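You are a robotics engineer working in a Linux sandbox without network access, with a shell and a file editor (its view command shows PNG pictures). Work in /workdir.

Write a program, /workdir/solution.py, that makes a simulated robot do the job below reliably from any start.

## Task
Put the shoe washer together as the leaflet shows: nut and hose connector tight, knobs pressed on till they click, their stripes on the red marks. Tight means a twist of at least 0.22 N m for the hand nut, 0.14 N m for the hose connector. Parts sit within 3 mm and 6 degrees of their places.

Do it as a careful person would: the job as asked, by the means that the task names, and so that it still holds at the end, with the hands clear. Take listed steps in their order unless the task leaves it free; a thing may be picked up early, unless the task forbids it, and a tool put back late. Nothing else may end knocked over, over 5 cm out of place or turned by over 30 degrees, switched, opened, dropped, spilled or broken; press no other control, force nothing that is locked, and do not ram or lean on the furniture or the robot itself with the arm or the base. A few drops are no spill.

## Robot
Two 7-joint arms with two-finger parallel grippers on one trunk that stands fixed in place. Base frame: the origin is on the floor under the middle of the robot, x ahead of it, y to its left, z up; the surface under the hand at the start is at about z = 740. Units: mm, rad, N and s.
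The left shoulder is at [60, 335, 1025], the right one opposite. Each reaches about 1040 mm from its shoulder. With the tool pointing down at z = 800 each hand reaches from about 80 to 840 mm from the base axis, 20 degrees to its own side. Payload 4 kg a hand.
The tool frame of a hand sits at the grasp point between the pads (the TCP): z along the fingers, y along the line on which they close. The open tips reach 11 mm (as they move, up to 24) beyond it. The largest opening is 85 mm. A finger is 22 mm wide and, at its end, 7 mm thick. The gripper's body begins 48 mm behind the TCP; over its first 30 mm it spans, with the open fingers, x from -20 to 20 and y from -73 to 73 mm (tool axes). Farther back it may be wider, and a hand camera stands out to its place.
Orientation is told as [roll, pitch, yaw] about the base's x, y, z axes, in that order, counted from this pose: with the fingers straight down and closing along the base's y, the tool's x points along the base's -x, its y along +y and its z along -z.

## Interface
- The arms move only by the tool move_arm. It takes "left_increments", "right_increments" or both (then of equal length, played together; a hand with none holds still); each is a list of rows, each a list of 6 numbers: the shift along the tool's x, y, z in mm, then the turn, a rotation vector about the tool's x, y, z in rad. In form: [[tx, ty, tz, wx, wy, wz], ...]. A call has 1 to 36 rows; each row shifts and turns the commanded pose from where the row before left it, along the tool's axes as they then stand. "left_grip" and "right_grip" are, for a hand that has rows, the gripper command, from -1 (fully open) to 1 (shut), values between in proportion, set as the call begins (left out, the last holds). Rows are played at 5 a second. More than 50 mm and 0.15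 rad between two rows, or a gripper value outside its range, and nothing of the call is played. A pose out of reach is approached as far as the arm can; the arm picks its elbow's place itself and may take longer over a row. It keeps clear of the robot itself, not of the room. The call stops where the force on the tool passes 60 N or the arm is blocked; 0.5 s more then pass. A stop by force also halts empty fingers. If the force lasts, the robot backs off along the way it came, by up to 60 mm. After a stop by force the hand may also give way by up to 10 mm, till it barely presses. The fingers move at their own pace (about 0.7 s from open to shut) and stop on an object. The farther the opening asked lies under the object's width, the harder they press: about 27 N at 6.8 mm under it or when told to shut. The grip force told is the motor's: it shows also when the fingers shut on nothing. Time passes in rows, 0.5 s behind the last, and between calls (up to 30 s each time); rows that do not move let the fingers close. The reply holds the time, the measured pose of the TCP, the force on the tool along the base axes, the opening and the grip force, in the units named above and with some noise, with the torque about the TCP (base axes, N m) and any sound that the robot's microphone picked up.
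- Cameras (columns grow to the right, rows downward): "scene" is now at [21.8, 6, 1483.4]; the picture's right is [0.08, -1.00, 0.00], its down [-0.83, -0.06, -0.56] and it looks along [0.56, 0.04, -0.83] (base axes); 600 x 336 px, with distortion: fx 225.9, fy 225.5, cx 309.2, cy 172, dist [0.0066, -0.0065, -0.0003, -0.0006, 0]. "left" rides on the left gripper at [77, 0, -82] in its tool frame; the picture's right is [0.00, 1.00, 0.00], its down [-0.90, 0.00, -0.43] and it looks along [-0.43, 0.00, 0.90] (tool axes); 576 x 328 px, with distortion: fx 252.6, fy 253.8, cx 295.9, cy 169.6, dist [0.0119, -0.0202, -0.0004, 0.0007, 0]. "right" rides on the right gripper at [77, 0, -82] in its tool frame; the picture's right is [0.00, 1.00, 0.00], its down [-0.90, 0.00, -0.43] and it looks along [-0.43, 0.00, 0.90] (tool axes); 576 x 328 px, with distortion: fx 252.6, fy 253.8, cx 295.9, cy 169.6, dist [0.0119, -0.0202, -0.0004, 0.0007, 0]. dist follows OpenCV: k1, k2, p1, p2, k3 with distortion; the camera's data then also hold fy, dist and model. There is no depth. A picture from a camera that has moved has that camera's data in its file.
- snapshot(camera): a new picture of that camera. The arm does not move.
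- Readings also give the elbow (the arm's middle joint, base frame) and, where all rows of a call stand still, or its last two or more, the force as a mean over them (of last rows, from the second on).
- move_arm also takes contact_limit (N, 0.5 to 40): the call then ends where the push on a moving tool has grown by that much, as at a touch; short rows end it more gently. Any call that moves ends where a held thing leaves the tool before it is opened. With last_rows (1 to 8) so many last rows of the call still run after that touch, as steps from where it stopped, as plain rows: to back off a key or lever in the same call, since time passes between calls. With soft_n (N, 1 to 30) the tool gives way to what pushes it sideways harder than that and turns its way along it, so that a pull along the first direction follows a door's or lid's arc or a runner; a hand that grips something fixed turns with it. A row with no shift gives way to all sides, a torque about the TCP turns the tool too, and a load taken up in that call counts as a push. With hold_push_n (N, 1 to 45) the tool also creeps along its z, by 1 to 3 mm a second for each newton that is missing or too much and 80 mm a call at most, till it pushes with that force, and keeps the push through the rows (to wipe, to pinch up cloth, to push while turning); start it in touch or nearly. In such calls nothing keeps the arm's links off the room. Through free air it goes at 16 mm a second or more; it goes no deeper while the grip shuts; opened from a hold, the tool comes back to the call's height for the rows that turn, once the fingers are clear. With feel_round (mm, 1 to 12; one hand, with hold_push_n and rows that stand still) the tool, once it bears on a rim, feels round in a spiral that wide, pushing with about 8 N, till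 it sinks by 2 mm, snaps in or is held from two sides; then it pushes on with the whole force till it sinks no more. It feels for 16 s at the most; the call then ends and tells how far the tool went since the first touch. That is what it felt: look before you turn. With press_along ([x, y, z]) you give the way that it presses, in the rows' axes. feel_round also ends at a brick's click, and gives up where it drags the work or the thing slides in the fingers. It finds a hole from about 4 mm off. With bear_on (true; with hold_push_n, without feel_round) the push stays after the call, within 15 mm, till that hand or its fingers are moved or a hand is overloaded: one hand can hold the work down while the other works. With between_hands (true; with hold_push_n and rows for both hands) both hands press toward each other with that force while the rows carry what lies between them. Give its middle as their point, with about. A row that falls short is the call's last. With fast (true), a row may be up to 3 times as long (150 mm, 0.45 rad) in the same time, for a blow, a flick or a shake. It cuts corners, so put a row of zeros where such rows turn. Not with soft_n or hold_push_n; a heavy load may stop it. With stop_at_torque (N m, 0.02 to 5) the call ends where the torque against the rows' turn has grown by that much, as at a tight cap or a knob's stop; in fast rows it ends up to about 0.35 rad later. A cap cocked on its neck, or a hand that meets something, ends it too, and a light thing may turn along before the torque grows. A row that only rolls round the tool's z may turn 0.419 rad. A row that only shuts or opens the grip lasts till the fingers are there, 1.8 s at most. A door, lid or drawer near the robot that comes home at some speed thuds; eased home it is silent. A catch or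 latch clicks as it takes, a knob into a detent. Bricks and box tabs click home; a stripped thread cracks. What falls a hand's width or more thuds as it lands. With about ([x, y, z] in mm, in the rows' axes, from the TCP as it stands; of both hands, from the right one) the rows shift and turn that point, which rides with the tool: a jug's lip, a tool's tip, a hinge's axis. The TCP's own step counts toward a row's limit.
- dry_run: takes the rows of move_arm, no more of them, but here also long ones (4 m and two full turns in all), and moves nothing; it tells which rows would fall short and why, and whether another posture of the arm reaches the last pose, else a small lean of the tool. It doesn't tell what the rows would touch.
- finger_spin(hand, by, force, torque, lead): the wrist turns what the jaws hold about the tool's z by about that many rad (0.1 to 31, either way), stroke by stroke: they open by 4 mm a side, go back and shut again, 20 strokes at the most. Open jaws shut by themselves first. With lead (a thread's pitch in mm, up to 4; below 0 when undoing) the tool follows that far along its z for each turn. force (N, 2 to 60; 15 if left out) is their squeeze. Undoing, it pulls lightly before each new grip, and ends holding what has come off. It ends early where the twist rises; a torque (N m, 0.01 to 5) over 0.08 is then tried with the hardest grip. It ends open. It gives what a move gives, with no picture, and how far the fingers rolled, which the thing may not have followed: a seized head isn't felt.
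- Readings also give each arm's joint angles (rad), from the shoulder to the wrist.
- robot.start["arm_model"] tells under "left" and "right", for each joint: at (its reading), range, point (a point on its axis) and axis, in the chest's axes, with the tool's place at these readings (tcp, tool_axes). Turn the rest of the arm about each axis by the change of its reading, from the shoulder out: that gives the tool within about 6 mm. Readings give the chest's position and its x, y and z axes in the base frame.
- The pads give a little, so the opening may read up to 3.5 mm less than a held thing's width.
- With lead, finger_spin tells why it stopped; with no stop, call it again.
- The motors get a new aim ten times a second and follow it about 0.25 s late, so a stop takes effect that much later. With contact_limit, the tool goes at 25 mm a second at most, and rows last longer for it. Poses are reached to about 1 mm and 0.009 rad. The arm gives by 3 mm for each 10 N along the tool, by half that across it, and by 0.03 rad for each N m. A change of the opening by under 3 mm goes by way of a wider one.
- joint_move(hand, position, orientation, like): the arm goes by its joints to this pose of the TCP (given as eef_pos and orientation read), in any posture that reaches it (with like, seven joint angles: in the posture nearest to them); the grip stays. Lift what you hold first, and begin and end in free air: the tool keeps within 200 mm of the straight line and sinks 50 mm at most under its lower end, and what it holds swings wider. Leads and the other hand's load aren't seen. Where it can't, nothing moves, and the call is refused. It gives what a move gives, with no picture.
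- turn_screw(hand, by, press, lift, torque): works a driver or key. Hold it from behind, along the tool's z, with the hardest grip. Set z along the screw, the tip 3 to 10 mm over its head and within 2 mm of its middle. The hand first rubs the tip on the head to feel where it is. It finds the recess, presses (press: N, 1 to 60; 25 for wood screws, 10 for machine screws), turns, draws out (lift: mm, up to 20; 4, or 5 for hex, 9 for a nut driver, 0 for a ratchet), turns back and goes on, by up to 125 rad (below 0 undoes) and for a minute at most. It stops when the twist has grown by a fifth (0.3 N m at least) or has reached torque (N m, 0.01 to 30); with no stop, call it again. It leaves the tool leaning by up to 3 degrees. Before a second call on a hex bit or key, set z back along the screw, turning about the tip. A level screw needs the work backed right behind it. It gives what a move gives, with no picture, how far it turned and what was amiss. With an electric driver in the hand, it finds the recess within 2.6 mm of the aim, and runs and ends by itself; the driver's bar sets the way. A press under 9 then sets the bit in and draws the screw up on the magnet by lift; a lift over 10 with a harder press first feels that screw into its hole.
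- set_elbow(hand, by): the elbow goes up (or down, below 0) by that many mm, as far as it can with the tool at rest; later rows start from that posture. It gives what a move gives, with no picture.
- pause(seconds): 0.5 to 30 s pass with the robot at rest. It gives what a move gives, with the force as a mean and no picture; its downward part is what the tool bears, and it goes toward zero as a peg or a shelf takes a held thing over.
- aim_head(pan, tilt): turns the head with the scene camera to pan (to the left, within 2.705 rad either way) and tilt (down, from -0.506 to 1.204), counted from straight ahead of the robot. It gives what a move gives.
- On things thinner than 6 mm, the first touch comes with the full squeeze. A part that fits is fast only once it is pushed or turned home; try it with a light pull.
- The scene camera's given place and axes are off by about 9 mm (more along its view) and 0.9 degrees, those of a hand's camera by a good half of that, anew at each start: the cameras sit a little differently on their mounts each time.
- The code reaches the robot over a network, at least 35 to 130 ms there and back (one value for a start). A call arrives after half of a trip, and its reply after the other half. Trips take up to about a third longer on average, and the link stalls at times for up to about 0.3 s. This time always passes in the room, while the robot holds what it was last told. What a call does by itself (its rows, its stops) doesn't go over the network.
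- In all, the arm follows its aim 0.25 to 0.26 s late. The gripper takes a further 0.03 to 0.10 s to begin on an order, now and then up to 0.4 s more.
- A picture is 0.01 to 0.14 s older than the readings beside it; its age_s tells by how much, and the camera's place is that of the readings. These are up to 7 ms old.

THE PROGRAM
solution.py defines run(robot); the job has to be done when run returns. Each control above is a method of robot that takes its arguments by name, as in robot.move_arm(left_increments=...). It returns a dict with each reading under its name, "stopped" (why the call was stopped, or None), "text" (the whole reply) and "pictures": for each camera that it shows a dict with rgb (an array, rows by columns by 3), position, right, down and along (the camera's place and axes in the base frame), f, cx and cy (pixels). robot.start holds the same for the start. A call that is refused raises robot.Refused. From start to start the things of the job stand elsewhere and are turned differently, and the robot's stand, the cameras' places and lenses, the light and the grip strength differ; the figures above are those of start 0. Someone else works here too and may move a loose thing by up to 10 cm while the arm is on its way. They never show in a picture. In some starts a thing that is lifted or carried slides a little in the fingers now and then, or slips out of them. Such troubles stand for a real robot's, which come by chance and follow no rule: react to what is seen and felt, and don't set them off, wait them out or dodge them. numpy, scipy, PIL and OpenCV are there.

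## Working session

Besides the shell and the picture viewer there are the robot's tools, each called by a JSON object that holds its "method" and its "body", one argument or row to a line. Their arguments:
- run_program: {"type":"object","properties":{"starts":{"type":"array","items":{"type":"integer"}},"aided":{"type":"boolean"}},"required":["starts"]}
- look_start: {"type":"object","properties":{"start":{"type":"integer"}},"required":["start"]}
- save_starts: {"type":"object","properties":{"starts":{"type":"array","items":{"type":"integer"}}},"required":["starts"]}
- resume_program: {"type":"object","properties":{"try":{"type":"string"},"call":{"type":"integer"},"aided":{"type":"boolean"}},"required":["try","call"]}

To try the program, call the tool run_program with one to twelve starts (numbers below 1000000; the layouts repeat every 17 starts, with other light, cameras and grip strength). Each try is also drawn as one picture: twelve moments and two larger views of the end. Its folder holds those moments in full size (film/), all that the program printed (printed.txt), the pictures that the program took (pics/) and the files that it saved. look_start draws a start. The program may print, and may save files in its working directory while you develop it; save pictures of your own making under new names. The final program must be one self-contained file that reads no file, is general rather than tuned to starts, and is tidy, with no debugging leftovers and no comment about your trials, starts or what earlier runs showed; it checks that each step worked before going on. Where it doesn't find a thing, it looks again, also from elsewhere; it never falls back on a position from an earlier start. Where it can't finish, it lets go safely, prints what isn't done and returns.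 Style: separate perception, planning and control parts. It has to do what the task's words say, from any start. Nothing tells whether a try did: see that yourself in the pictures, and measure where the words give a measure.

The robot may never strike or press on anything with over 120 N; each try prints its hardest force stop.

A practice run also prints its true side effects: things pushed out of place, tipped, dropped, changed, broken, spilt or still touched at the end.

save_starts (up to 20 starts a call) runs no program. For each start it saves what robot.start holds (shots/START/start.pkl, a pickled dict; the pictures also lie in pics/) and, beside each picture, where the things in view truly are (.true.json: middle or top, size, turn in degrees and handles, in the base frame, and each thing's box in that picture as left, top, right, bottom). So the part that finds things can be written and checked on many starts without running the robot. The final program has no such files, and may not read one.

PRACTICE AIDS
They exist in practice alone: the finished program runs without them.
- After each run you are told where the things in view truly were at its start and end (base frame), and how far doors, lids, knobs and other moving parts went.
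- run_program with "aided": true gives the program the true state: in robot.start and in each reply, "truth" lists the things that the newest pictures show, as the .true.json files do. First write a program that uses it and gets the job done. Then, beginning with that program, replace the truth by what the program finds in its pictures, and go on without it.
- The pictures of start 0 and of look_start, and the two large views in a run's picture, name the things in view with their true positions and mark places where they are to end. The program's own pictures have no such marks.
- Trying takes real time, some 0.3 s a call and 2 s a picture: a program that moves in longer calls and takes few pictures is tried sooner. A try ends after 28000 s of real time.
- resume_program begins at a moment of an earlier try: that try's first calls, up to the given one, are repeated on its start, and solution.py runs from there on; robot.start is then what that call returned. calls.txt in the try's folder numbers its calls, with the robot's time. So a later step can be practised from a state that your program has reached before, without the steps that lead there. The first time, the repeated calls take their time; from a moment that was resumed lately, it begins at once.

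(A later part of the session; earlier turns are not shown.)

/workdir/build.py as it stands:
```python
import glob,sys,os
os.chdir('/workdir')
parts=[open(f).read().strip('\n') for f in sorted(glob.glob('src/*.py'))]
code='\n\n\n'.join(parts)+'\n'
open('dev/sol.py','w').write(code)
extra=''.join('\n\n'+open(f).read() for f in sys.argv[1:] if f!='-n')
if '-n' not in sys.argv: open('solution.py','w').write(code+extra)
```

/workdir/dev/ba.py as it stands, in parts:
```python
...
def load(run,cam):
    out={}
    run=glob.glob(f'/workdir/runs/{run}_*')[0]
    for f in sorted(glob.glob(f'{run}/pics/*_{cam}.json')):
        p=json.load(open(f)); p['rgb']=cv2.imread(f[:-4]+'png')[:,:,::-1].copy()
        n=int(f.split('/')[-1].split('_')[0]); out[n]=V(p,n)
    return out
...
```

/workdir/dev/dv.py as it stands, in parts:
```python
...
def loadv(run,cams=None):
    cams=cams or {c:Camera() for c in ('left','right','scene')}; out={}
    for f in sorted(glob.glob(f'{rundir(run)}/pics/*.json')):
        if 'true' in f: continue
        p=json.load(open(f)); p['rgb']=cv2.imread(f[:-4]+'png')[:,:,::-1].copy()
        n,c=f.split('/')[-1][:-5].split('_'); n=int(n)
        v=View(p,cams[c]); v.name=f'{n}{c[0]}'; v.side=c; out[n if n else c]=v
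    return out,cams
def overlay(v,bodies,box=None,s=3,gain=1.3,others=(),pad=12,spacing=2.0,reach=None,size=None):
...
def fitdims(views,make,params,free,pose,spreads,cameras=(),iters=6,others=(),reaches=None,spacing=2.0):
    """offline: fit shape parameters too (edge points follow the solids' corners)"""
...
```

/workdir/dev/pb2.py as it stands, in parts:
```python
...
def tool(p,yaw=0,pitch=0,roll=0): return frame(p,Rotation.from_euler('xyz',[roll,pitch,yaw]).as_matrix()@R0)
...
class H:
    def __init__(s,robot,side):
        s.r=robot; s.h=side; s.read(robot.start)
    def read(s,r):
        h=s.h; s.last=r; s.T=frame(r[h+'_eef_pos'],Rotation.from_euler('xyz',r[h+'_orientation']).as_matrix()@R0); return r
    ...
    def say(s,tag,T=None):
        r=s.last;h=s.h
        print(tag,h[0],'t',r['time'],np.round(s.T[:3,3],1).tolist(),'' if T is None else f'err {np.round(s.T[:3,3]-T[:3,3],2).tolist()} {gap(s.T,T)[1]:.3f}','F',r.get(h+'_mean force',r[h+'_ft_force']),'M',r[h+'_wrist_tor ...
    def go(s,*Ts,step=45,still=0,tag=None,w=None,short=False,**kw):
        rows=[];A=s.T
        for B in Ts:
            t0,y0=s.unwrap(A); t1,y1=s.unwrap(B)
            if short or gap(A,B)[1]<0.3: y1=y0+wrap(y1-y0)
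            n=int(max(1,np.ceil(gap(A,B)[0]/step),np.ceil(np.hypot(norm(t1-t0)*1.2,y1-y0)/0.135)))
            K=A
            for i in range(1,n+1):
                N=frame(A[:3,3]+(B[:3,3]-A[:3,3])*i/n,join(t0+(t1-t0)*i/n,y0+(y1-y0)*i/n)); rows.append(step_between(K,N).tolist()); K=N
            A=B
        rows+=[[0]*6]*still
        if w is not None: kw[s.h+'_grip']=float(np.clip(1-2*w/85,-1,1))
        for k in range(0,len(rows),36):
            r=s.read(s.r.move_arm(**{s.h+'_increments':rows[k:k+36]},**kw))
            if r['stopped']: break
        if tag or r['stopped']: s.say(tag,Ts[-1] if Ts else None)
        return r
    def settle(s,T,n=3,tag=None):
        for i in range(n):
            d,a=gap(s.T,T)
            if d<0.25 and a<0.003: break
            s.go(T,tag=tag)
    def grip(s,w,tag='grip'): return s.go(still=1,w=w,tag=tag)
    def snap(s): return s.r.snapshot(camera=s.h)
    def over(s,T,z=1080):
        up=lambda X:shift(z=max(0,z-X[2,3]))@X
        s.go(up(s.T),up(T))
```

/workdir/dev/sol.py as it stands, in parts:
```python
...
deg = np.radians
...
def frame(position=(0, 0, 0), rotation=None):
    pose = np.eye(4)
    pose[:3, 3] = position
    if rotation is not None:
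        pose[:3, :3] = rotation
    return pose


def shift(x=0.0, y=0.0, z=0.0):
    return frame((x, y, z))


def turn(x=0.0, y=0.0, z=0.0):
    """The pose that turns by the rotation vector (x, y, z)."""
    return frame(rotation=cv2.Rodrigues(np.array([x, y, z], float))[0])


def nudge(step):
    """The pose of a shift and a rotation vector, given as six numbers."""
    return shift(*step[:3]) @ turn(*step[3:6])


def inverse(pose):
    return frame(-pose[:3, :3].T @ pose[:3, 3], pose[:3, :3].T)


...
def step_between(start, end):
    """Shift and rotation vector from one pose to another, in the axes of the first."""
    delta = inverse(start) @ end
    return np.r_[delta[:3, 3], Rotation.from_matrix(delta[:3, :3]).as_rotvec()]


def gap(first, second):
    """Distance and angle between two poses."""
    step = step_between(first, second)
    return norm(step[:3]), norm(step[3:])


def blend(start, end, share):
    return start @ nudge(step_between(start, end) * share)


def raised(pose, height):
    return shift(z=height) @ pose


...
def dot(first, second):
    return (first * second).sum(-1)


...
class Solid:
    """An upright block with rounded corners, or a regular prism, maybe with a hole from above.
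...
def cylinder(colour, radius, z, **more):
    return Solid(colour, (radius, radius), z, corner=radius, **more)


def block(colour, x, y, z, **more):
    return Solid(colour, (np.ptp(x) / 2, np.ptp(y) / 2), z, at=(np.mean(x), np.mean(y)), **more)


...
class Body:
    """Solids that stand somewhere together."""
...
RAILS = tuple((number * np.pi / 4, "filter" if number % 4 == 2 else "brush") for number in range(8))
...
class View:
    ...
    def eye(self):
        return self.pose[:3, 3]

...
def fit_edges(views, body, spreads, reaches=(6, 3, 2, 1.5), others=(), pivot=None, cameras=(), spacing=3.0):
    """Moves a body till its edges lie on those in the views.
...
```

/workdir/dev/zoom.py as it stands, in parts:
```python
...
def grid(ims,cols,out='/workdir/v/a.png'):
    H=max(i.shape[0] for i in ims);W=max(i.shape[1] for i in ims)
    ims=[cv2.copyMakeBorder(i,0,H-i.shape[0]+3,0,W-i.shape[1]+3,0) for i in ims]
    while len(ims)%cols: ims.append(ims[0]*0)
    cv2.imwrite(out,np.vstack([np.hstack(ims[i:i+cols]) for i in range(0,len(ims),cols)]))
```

View /workdir/v/a.png

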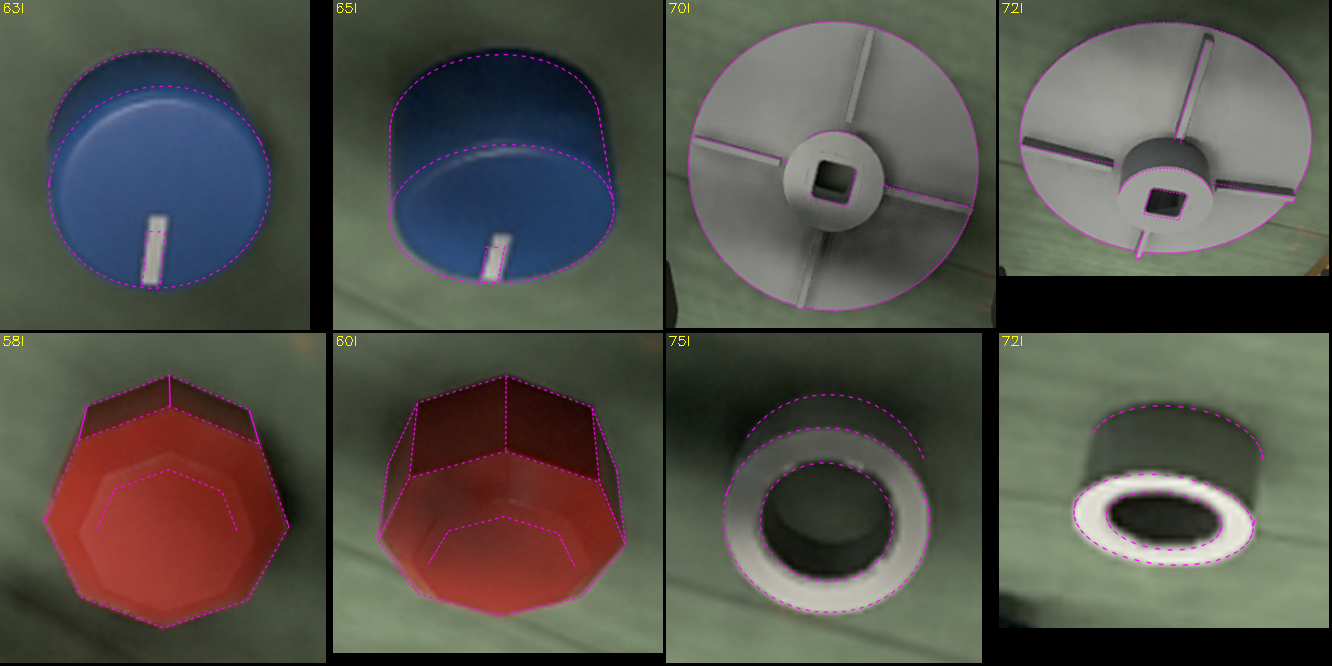

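```bash
cd /workdir/dev; cat > f2.py <<'EOF'
from dv import *
V,cams=loadv(4); cams['left'].mount=nudge(np.load('cal004.npy'))
V5,_=loadv(5,cams); V6,_=loadv(6,cams)
print([v.name for v in V6.values()])
def washer(p):
    def rails(angle,colour):
        def piece(x,y,z,edges='t'): return block(colour,x,y,z,spin=angle,edges=edges)
        return [piece((p['back'],p['rin']),(-p['out'],p['out']),(54,p['rtop'])),
          piece((p['front'],p['back']),(p['side'],p['out']),(54,p['rtop'])),piece((p['front'],p['back']),(-p['out'],-p['side']),(54,p['rtop'])),
          piece((p['lip'],p['front']),(p['lin'],p['out']),(54,p['ltop'])),piece((p['lip'],p['front']),(-p['out'],-p['lin']),(54,p['ltop'])),
          piece((p['foot'],p['back']),(-p['fw'],p['fw']),(54,p['ftop']))]
    return (cylinder('casing',156,(0,p['top']),edges='h',hole=(p['rin'],p['rin'],p['rin'],p['top']-54)),
      block('casing',(158,222),(-130,130),(0,p['ct']),corner=6,edges=''),
      cylinder('steel',p['fr'],(54,p['fz']),edges='t'),Solid('steel',(7.5,7.5),(56,p['st']),edges=''),cylinder('steel',3.8,(209,228),edges=''),
      *(block('red',(190+p['m0'],190+p['m1']),(y-1.2,y+1.2),(p['ct'],p['ct']+.2),edges='t') for y in (p['y1'],p['y2'])),
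      Solid('pale',(p['ho'],p['ho']),(234,p['hz']),at=(p['hx'],p['hy']),corner=8,hole=(p['hi'],p['hi'],5,13),edges='th'),
      cylinder('brass',p['ir'],(234,p['iz']),at=(p['ix'],p['iy']),edges='tu'),
      *(s for a,k in RAILS for s in rails(a,'pale' if k=='brush' else 'green')))
p=dict(back=145.3,rin=151,out=24,rtop=221,front=139.5,side=20.8,lip=136.5,lin=13.5,ltop=215,foot=122,fw=24,ftop=71,top=234,ct=234,fr=20,fz=60,st=209,m0=18,m1=26,y1=100,y2=36,ho=22,hi=19,hz=247,hx=190,hy=-34,ir=5,iz=246,ix=190,iy=-100)
pose=frame((450.3,0.1,740))
if __name__=='__main__':
    grid([overlay(v,[Body(washer(p),pose)],size=480,box=b) for v,b in [(V6[n],'all') for n in list(V6) if isinstance(n,int) and V6[n].side=='left'][:6]],3)
EOF
python3 f2.py
```

```text
['0l', '0r', '0s', '22l', '31l', '38l', '45l', '47l', '49l', '59r', '67r', '74r', '81r', '83r', '85r', '95l', '103l', '110l', '114l', '116l', '118l']
```

View /workdir/v/a.png

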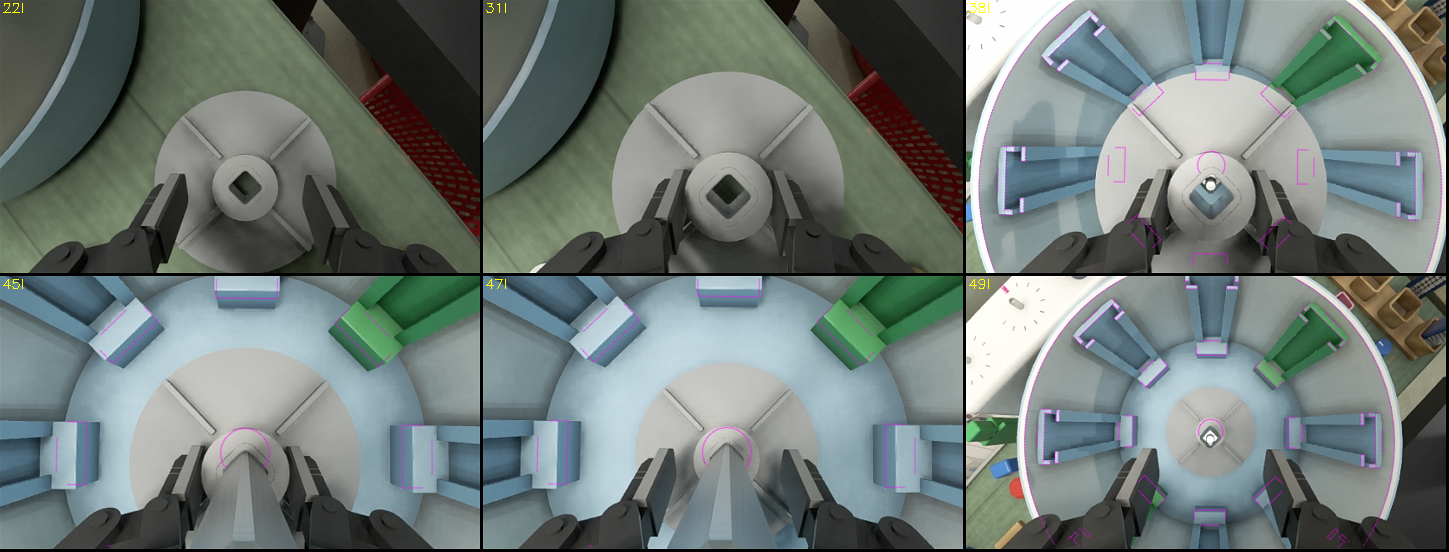

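```bash
cd /workdir/dev; cat > f3.py <<'EOF'
from f2 import *
discm=(cylinder('grey',72,(0,4),edges='t'),cylinder('grey',22,(0,30),hole=(8.5,8.5,0,30),edges='thu'),*[block('grey',(20,69),(-1.6,1.6),(0,11),spin=k*np.pi/2,edges='t') for k in range(4)])
D=Body(discm,pose@shift(z=64))
p.update(ftop=80,foot=122)
vs=[V[n] for n in (8,11,13,15,18,20,23,25,27,32,37)]+[V[n] for n in V if isinstance(n,int) and n>=41]
def drop(views): return views
p,pose=fitdims(vs+[V5[113],V5[115]],washer,p,[k for k in p if k not in('st','ct','out')],pose,(3,3,.01,1e-4,1e-4,.02),cameras=[cams['left']],iters=9)
print(step_between(np.eye(4),cams['left'].mount).round(4))
pickle.dump((p,pose,cams['left'].mount),open('washer.pkl','wb'))
B=Body(washer(p),pose)
grid([overlay(V6[47],[B],box=(0,0,330,290),size=500),overlay(V[20],[B],box=(150,40,450,300),size=500),overlay(V5[113],[B],box=(0,0,400,240),size=500),overlay(V[41],[B],box='all',size=500),overlay(V[50] if 50 in V else vs[-3],[B],box='all',size=500),overlay(vs[-1],[B],box='all',size=500)],3)
EOF
python3 f3.py
```

```text
['0l', '0r', '0s', '22l', '31l', '38l', '45l', '47l', '49l', '59r', '67r', '74r', '81r', '83r', '85r', '95l', '103l', '110l', '114l', '116l', '118l']
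{'back': (146.16, 0.02), 'rin': (151.71, 0.02), 'rtop': (220.5, 0.07), 'front': (140.0, 0.03), 'side': (20.6, 0.03), 'lip': (137.07, 0.04), 'lin': (13.62, 0.06), 'ltop': (214.7, 0.08), 'foot': (120.22, 0.03), 'fw': (23.69, 0.03), 'ftop': (83.57, 0.09), 'top': (234.17, 0.07), 'fr': (22.6, 0.04), 'fz': (60.42, 0.2), 'm0': (17.46, 0.11), 'm1': (24.88, 0.12), 'y1': (99.95, 0.07), 'y2': (35.95, 0.06), 'ho': (21.44, 0.02), 'hi': (19.34, 0.03), 'hz': (245.7, 0.08), 'hx': (189.93, 0.04), 'hy': (-32.98, 0.04), 'ir': (5.16, 0.06), 'iz': (245.24, 0.17), 'ix': (190.14, 0.09), 'iy': (-100.29, 0.1)} [450.32, 0.01, 740.02] yaw -0.03 lean 0.1 share 0.89
[-0.2591  0.0847  5.0545 -0.0106  0.0077 -0.0104]
```

View /workdir/v/a.png

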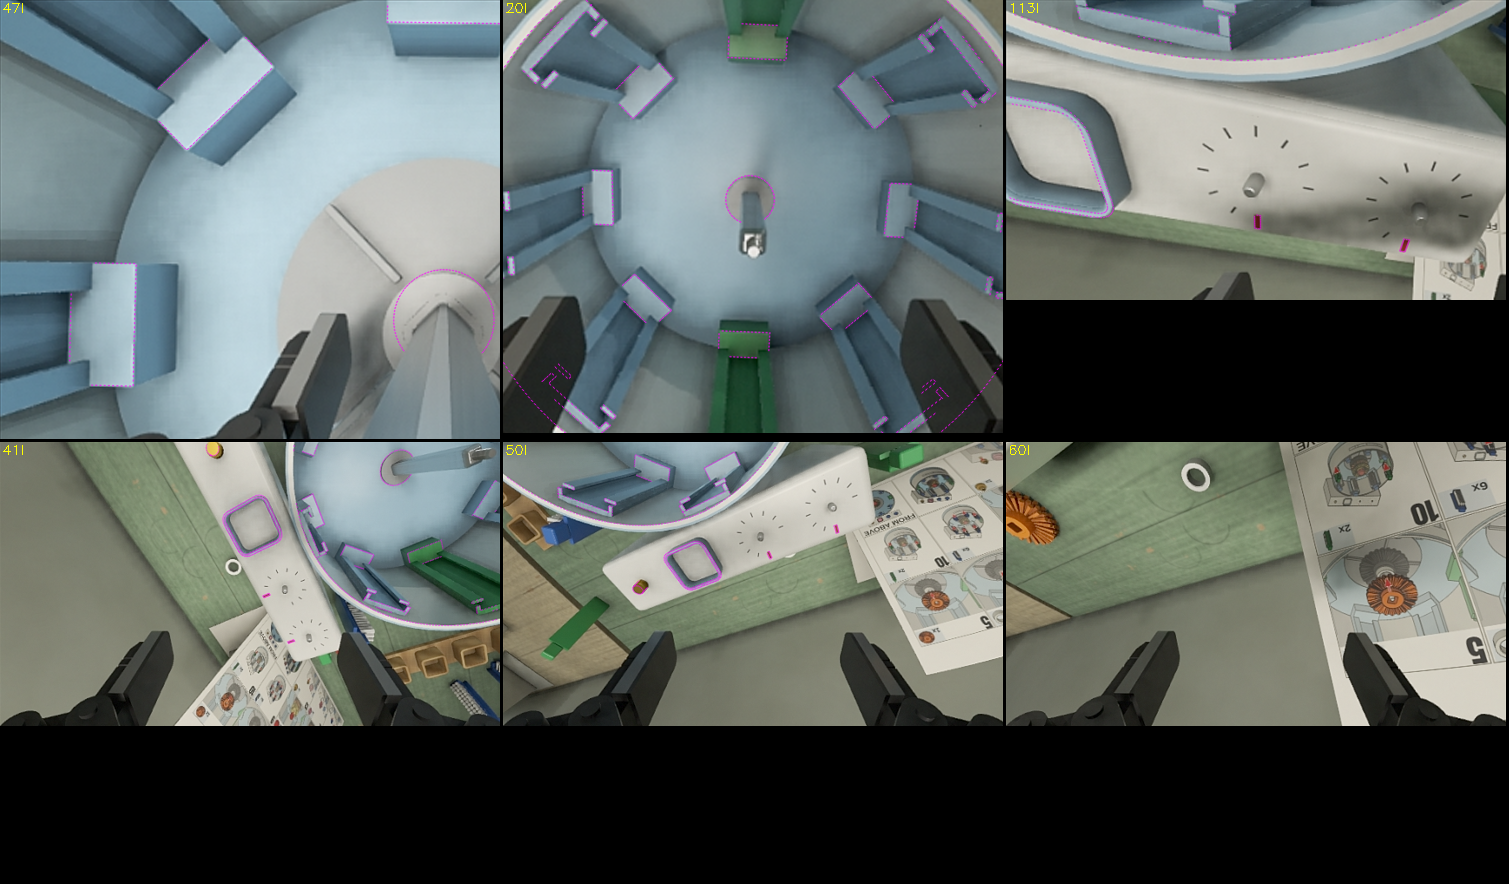

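```bash
cd /workdir/dev; cat > f4.py <<'EOF'
from f2 import *
p,pose,cams['left'].mount=pickle.load(open('washer.pkl','rb'))
W=Body(washer(p),pose); V=V5
for r in (6,4,3,2,2,1.5): f=fit_edges([V[107],V[109],V6[74],V6[81]][:2],W,(.01,.01,.01,1e-5,1e-5,1e-5),(r,),cameras=[cams['right']])
print(step_between(np.eye(4),cams['right'].mount).round(4),f.share)
ims=[]
def do(make,p,free,pose,ns,sp=(3,3,.01,1e-4,1e-4,.2),cams=(),k=2):
    vs=[V[n] for n in ns]
    p,pose=fitdims(vs,make,p,free,pose,sp,cameras=cams)
    ims.extend(overlay(v,[Body(make(p),pose)],size=300) for v in vs[:k]); return p,pose
def ring(c): return lambda p:(cylinder(c,p['R'],(p['b0'],p['b']),edges=''),cylinder(c,p['r'],(0,30),hole=(8.5,8.5,0,30),edges='th'))
do(ring('yellow'),dict(R=44,b0=2,b=16,r=21),['r'],frame((291,-239,740))@turn(z=deg(-35)),[81,83],sp=(1,1,.01,1e-4,1e-4,.03))
do(ring('black'),dict(R=44,b0=2,b=16,r=21),['r'],frame((448,-232,740))@turn(z=deg(-80)),[86,88],sp=(1,1,.01,1e-4,1e-4,.03))
do(lambda p:(Solid('pink',(p['r'],p['r']),(0,p['h']),corner=5,hole=(p['i'],p['i'],3,33)),),dict(r=18,h=36,i=15),['r','h','i'],frame((448,-326,740))@turn(z=deg(-97)),[86,88])
do(lambda p:(cylinder('brass',p['R'],(0,p['h'])),cylinder('brass',p['r'],(p['h'],p['H']))),dict(R=12,h=16,r=6,H=33),['R','h','r','H'],frame((563,-326,740)),[91,93,86,88])
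def brush(p): return (block('blue',(-20,20),(12,16),(0,145)),block('blue',(-11,11),(4,12),(0,145)),block('blue',(-11,11),(p['t0'],p['t1']),(145,171),corner=1.5),block('white',(-p['bx'],p['bx']),(-16,4),(p['b0'],p['b1']),edges=''),block('blue',(-11,11),(-6,4),(0,3),edges=''))
do(brush,dict(t0=.5,t1=15.5,bx=10,b0=10,b1=142),['t0','t1'],frame((415,527,740))@turn(z=deg(37)),[31,43,33,36,38],k=4)
def filt(p): return (block('green',(-20,20),(7,11),(0,145)),block('green',(-p['w'],p['w']),(-11,7),(p['z0'],p['z1'])),block('green',(-11,11),(p['t0'],p['t1']),(145,171),corner=1.5))
do(filt,dict(t0=-4.5,t1=10.5,w=12,z0=0,z1=145),['t0','t1','w'],frame((649,195,740))@turn(z=deg(89)),[48,53])
grid(ims,5)
pickle.dump((cams['left'].mount,cams['right'].mount),open('mounts0.pkl','wb'))
EOF
python3 f4.py
```

```text
['0l', '0r', '0s', '22l', '31l', '38l', '45l', '47l', '49l', '59r', '67r', '74r', '81r', '83r', '85r', '95l', '103l', '110l', '114l', '116l', '118l']
[-1.8000e+00 -1.0810e+00 -2.0147e+00  7.5000e-03  2.0000e-03 -4.2000e-03] 0.7665036674816625
{'r': (20.25, 0.13)} [290.78, -239.64, 739.99] yaw -34.59 lean 0.0 share 0.9
{'r': (20.25, 0.1)} [447.55, -232.1, 739.99] yaw -80.52 lean 0.0 share 0.89
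{'r': (18.01, 0.04), 'h': (35.13, 0.11), 'i': (14.94, 0.05)} [448.05, -327.15, 740.0] yaw -97.42 lean 0.0 share 0.94
{'R': (12.51, 0.11), 'h': (15.81, 0.2), 'r': (5.85, 0.07), 'H': (34.16, 0.17)} [559.2, -324.62, 740.0] yaw -21.42 lean 0.0 share 0.48
{'t0': (0.2, 0.08), 't1': (16.14, 0.08)} [415.79, 527.35, 739.99] yaw 37.55 lean 0.0 share 0.68
{'t0': (-4.38, 0.12), 't1': (11.08, 0.11), 'w': (10.02, 0.12)} [649.74, 195.13, 739.99] yaw 88.39 lean 0.0 share 0.76
```

View /workdir/v/a.png

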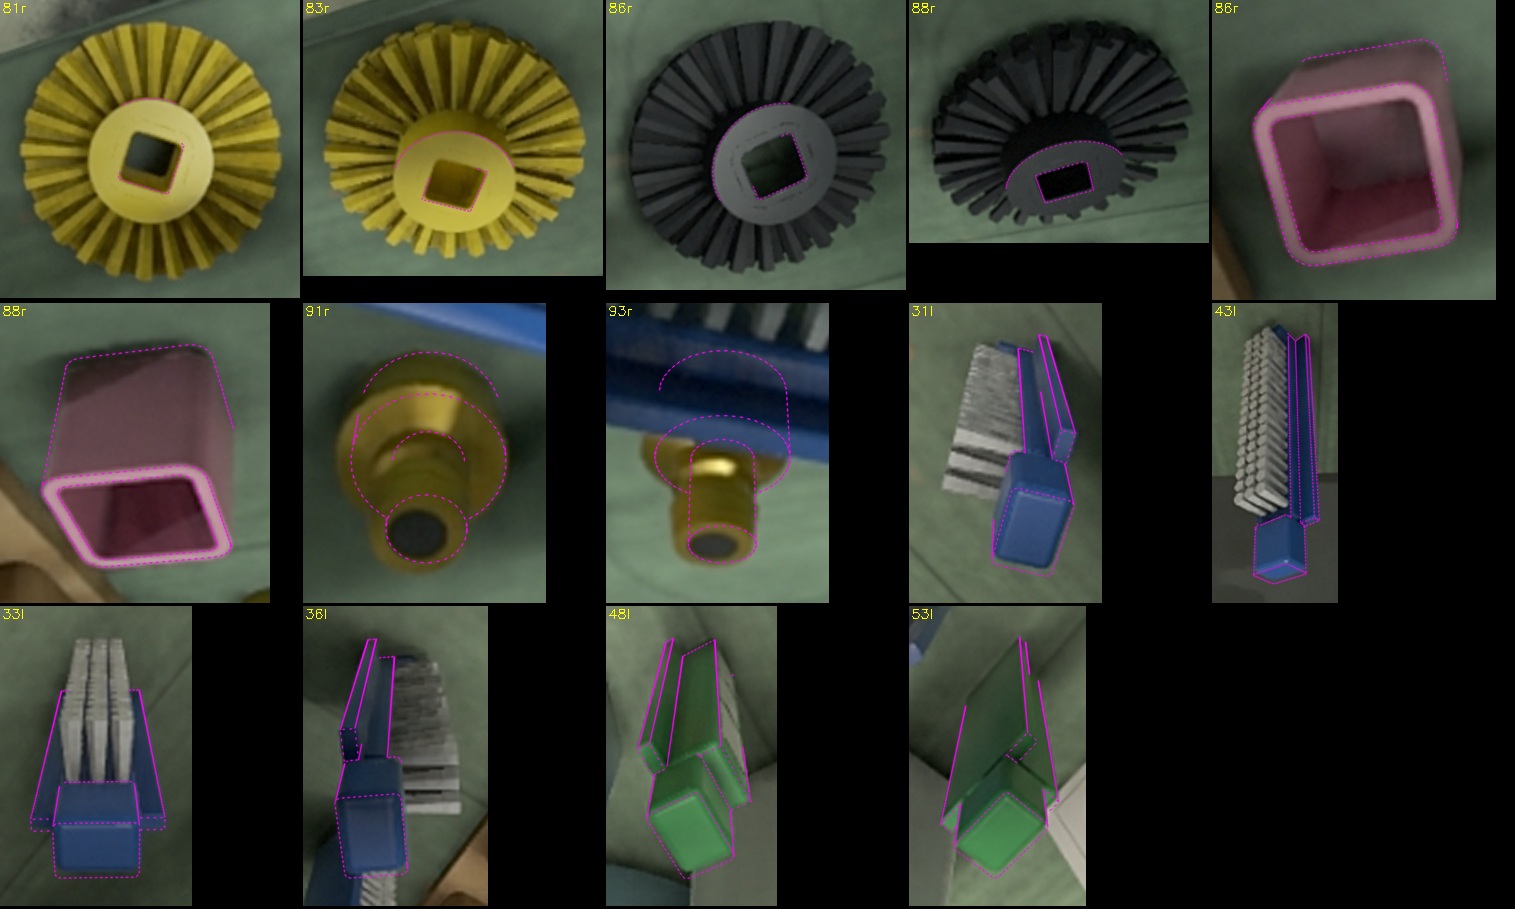

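```bash
cd /workdir; python3 - <<'EOF'
s=open('dev/pb2.py').read()
s=s.replace("s.r=robot; s.h=side; s.read(robot.start)","s.r=robot; s.h=side; s.read(robot.start); s.C=s.T.copy()")
s=s.replace("rows=[];A=s.T","rows=[];A=s.C;poses=[A]")
s=s.replace("rows.append(step_between(K,N).tolist()); K=N","rows.append(step_between(K,N).tolist()); K=N; poses.append(N)")
s=s.replace("""        if tag or r['stopped']: s.say(tag,Ts[-1] if Ts else None)""","""        s.C=poses[-1]
        if r['stopped'] and "row's line" in r['stopped']:
            import re
            i=k+int(re.search(r'row (\\d+)',r['stopped'])[1]); a,b=poses[min(i,len(poses)-1)-1],poses[min(i,len(poses)-1)]; d=b[:3,3]-a[:3,3]
            s.C=blend(a,b,dot(s.T[:3,3]-a[:3,3],d)/max(d@d,1e-9))
        elif r['stopped'] or 'hold_push_n' in kw or 'soft_n' in kw or any('reach' in k for k in r): s.C=s.T.copy()
        if tag or r['stopped']: s.say(tag,Ts[-1] if Ts else s.C)""")
s=s.replace("{gap(s.T,T)[1]:.3f}'","{np.round(1000*Rotation.from_matrix(s.T[:3,:3]@T[:3,:3].T).as_rotvec()).astype(int).tolist()}'")
s=s.replace("r['stopped'] or '',","(r['stopped'] or '')[:75],").replace("and 'mean force' not in k]","and 'mean force' not in k and 'stop' not in k]")
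s=s.replace("s.go(up(s.T),up(T))","s.go(up(s.C),up(T))")
s=s[:s.index("    def settle")]+"""    def settle(s,T,n=3,tag=None):
        s.go(T,still=2,tag=tag)
"""+s[s.index("    def grip"):]
s+="""    def call(s,name,**kw):
        r=s.read(getattr(s.r,name)(**kw)); s.C=s.T.copy(); s.say(name); return r
"""
open('dev/pb2.py','w').write(s)
EOF
cat > dev/e2.py <<'EOF'
def pick(h,T,w,z=1050,back=40):
    h.go(still=1,w=w); h.over(T@shift(z=-back),z); h.go(T@shift(z=-back)); h.snap(); h.go(T,contact_limit=8,tag='down'); h.grip(0); G=h.T.copy()
    h.go(raised(h.C,20),still=3,tag='lift'); h.snap(); return G
def run(robot):
    L,R=H(robot,'left'),H(robot,'right')
    T=tool((400,300,1080),0.5); L.go(T,tag='big'); L.go(still=2,tag='rest'); L.go(still=2,tag='rest')
    for i in range(7): L.go(shift(0.3)@L.C,tag='x+.3')
    for i in range(6): L.go(L.C@turn(x=0.003),tag='rx+3')
    for i in range(4): L.go(shift(0.3,0,3)@L.C,shift(0.3)@L.C,tag='outback')
    for i in range(4): L.go(L.C@turn(z=0.03),L.C@turn(x=0.003),short=True,tag='rot outback')
    for i in range(4): L.go(shift(0,0,-10)@L.C@turn(x=.003),contact_limit=5,tag='slow')
    for i in range(4): L.go(shift(0,0,10)@L.C@turn(x=-.003),tag='fast')
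    R.go(tool((400,-330,1100),-0.5))
    W=frame((450.3,0,740))
    # knob
    P=frame((608.9,517.3,740))@turn(z=deg(38.6))
    G=pick(L,tool((608.9,517.3,740+26),deg(38.6+90)),50); g=inverse(P)@G
    at=lambda z:W@shift(190,100,234+z)@g
    L.over(at(20),1030); L.go(at(20),still=2,tag='knob above'); L.snap()
    L.go(at(-3),contact_limit=4,still=2,tag='knob touch'); L.snap()
    for k in range(6): L.go(raised(L.C,-1.5),still=3,tag='press')
    L.snap(); L.go(raised(L.C,6),still=3,tag='relax'); L.go(raised(L.C,4),still=3,tag='pull')
    L.grip(50); L.go(raised(L.C,25)); L.snap()
    # brush
    P=frame((415.5,527.2,740))@turn(z=deg(37.5))
    G=pick(L,P@tool((0,8.2,171),deg(90)),45); g=inverse(P)@G
    at=lambda z:W@turn(z=deg(135))@shift(143,0,z)@turn(z=deg(-90))@shift(0,-14,0)@g
    L.over(at(245),1160); L.go(at(235),still=2,tag='brush above'); L.snap()
    for z in (218,210,190,150,90,82):
        r=L.go(at(z),contact_limit=5,still=2,tag=f'z{z}')
        if r['stopped']: break
    L.snap(); L.grip(35); L.go(raised(L.C,60)); L.snap(); L.over(tool((400,330,1100),0.5))
    # cup
    P=frame((448,-326.8,740))@turn(z=deg(-97.4))
    G=pick(R,P@tool((0,0,36),deg(180)),56); g=inverse(P)@G
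    at=lambda z:W@shift(190,-33,234+z)@turn(z=deg(90))@g
    R.over(at(20),1040); R.go(at(20),still=2,tag='cup above'); R.snap()
    R.go(at(-3),contact_limit=5,still=2,tag='cup touch'); R.grip(50); R.go(raised(R.C,30)); R.snap()
    # connector
    T=tool((558.5,-324.6,740+26),deg(90)); 
    R.go(still=1,w=45); R.over(T,1040); R.go(raised(T,50)); R.snap(); R.go(raised(tool(T[:3,3],deg(20+90)),50)); R.snap()
    G=pick(R,T,45,z=800); g=inverse(frame((558.5,-324.6,740)))@G
    at=lambda z:W@shift(190,-100,234+z)@turn(z=deg(90))@g
    R.over(at(20),1040); R.go(at(20),still=2,tag='conn above'); R.snap()
    R.go(at(-3),contact_limit=4,still=2,tag='conn touch'); R.snap()
    for i in range(3):
        r=R.call('finger_spin',hand='right',by=12,force=15,torque=0.2,lead=1.5); R.snap()
        if i==0: print(r['text'])
EOF
python3 build.py dev/pb2.py dev/e2.py;  python3 -c "import solution"
```

```text
(no output)
```

{"method": "run_program", "body": {
  "starts": [0],
  "aided": true
}}

```text
start 0: the program ran to its end; ended at 151 s after 115 calls; force stops 0; side effects: washer drum is still touched; picture: runs/007_start0/film.png
truly, at the start (base frame, mm): shoe washer middle [482.0, 0.0, 863.0], turned -90.0 degrees; wall brush middle [415.0, 527.0, 825.0], turned 37.0 degrees; wall brush middle [325.0, 496.0, 825.0], turned -11.0 degrees; lint filter middle [649.0, 195.0, 825.0], turned 89.0 degrees; wall brush middle [581.0, 200.0, 825.0], turned -111.0 degrees; wall brush middle [290.0, -410.0, 835.0], turned -90.0 degrees; wall brush middle [366.0, -465.0, 825.0], turned 172.0 degrees; lint filter middle [719.0, -444.0, 825.0], turned 17.0 degrees; wall brush middle [552.0, -230.0, 825.0], turned -35.0 degrees; wash disc middle [354.0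, 258.0, 755.0], turned -86.0 degrees; black brush ring middle [448.0, -232.0, 755.0], turned -80.0 degrees; orange brush ring middle [707.0, -254.0, 755.0], turned 86.0 degrees; spindle spacer middle [493.0, 232.0, 748.0], turned -99.0 degrees; yellow brush ring middle [291.0, -239.0, 755.0], turned -35.0 degrees; soap cup middle [448.0, -326.0, 758.0], turned -97.0 degrees; hand nut middle [621.0, 325.0, 751.0], turned 168.0 degrees
truly, at the end (base frame, mm): shoe washer middle [482.0, 0.0, 863.0], turned -90.0 degrees; wall brush middle [386.0, -19.0, 816.0], turned 35.0 degrees; wall brush middle [325.0, 496.0, 825.0], turned -11.0 degrees; lint filter middle [649.0, 195.0, 825.0], turned 89.0 degrees; wall brush middle [581.0, 200.0, 825.0], turned -111.0 degrees; wall brush middle [290.0, -410.0, 835.0], turned -90.0 degrees; wall brush middle [366.0, -465.0, 825.0], turned 172.0 degrees; lint filter middle [719.0, -444.0, 825.0], turned 17.0 degrees; wall brush middle [552.0, -230.0, 825.0], turned -35.0 degrees; wash disc middle [354.0, 258.0, 755.0], turned -86.0 degrees; black brush ring middle [448.0, -232.0, 755.0], turned -80.0 degrees; spindle spacer middle [760.0, 37.0, 748.0], turned 160.0 degrees; orange brush ring middle [707.0, -254.0, 755.0], turned 86.0 degrees; spindle spacer middle [493.0, 232.0, 748.0], turned -99.0 degrees; yellow brush ring middle [291.0, -239.0, 755.0], turned -35.0 degrees; soap cup middle [640.0, -33.0, 993.0], turned 90.0 degrees
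 t 115.8 [643.1, -31.3, 1023.1] err [-0.78, 1.34, -0.4] [-1, 0, 1] F [-0.24, -0.01, -0.11] M [-0.01, 0.01, -0.02] w 50.2 0.0  
down r t 134.0 [557.1, -323.9, 763.0] err [-1.4, 0.7, -3.0] [-2, 3, 5] F [0.2, 0.8, -0.8] M [-0.01, 0.0, -0.02] w 44.9 0.1  
grip r t 135.0 [557.6, -324.2, 763.9] err [-0.9, 0.4, -2.1] [-2, 0, 3] F [0.2, -0.13, 0.59] M [-0.01, -0.05, -0.01] w 28.6 27.0  
lift r t 136.4 [556.4, -323.9, 783.4] err [-2.1, 0.7, -2.6] [-2, 2, 5] F [-0.36, -0.16, 0.1] M [0.01, -0.01, -0.03] w 28.6 26.9  
None r t 140.0 [601.9, -193.8, 1037.1] err [-38.0, -92.9, -2.9] [2, 7, -677] F [-0.3, 1.6, -1.0] M [-0.19, -0.02, 0.03] w 0.0 19.0 stopped in row 15 (right hand): the held thing left the tool; the commanded [('heard', 'thud')]
conn above r t 142.2 [641.4, -105.1, 1016.9] err [1.5, -4.2, -1.0] [0, 2, -4] F [0.22, -0.23, -0.03] M [0.03, 0.01, 0.01] w 0.0 19.3  
conn touch r t 143.7 [641.2, -104.7, 1010.7] err [1.3, -3.8, 15.8] [0, 2, -5] F [-0.8, -0.3, 0.6] M [-0.01, 0.01, -0.01] w 0.0 19.8 stopped in row 1 (right hand): the force on the tool changed by as much as  
finger_spin r t 145.9 [641.2, -104.6, 1010.7]  F [0.06, -0.03, 0.1] M [0.04, -0.02, 0.02] w 0.0 19.4 the jaws are shut, and hold nothing [('fingers rolled', 0.0), ('strokes', 0)]
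time: 145.9
left_eef_pos: [400.9, 331.7, 1100.5]
left_orientation: [0.002, 0.005, 0.499]
left_ft_force: [0.6, -0.2, 0.5]
left_mean force: [-0.1, 0.26, -0.08]
left_wrist_torque: [0.0, 0.0, 0.01]
left_opening: 34.9
left_grasp_force: 0.0
left_joint angles: [-0.295, 0.084, -0.312, 1.6, 0.024, 1.466, 2.621]
left_elbow: [91.1, 346.9, 1441.4]
right_eef_pos: [641.2, -104.6, 1010.7]
right_orientation: [0.0, 0.0, 3.14]
right_ft_force: [0.1, 0.2, 0.5]
right_mean force: [0.06, -0.03, 0.1]
right_wrist_torque: [0.04, -0.02, 0.02]
right_opening: 0.0
right_grasp_force: 19.4
right_joint angles: [0.108, 0.962, -0.972, 0.689, 0.754, 1.717, -0.67]
right_elbow: [398.4, -303.3, 1270.9]
chest position: [0.2, -0.2, 1024.9]
chest axes: [[1.0, 0.0, 0.0], [0.0, 1.0, 0.0], [0.0, 0.0, 1.0]]
head pan, tilt: [0.077, 0.979]
fingers rolled: 0.0
strokes: 0
stopped: the jaws are shut, and hold nothing
finger_spin r t 148.3 [641.2, -104.6, 1010.7]  F [0.04, 0.12, 0.3] M [0.02, 0.02, -0.01] w 0.0 18.7 the jaws are shut, and hold nothing [('fingers rolled', 0.0), ('strokes', 0)]
finger_spin r t 150.5 [641.2, -104.6, 1010.7]  F [0.13, 0.07, 0.11] M [0.03, -0.02, -0.01] w 0.0 19.2 the jaws are shut, and hold nothing [('fingers rolled', 0.0), ('strokes', 0)]
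```

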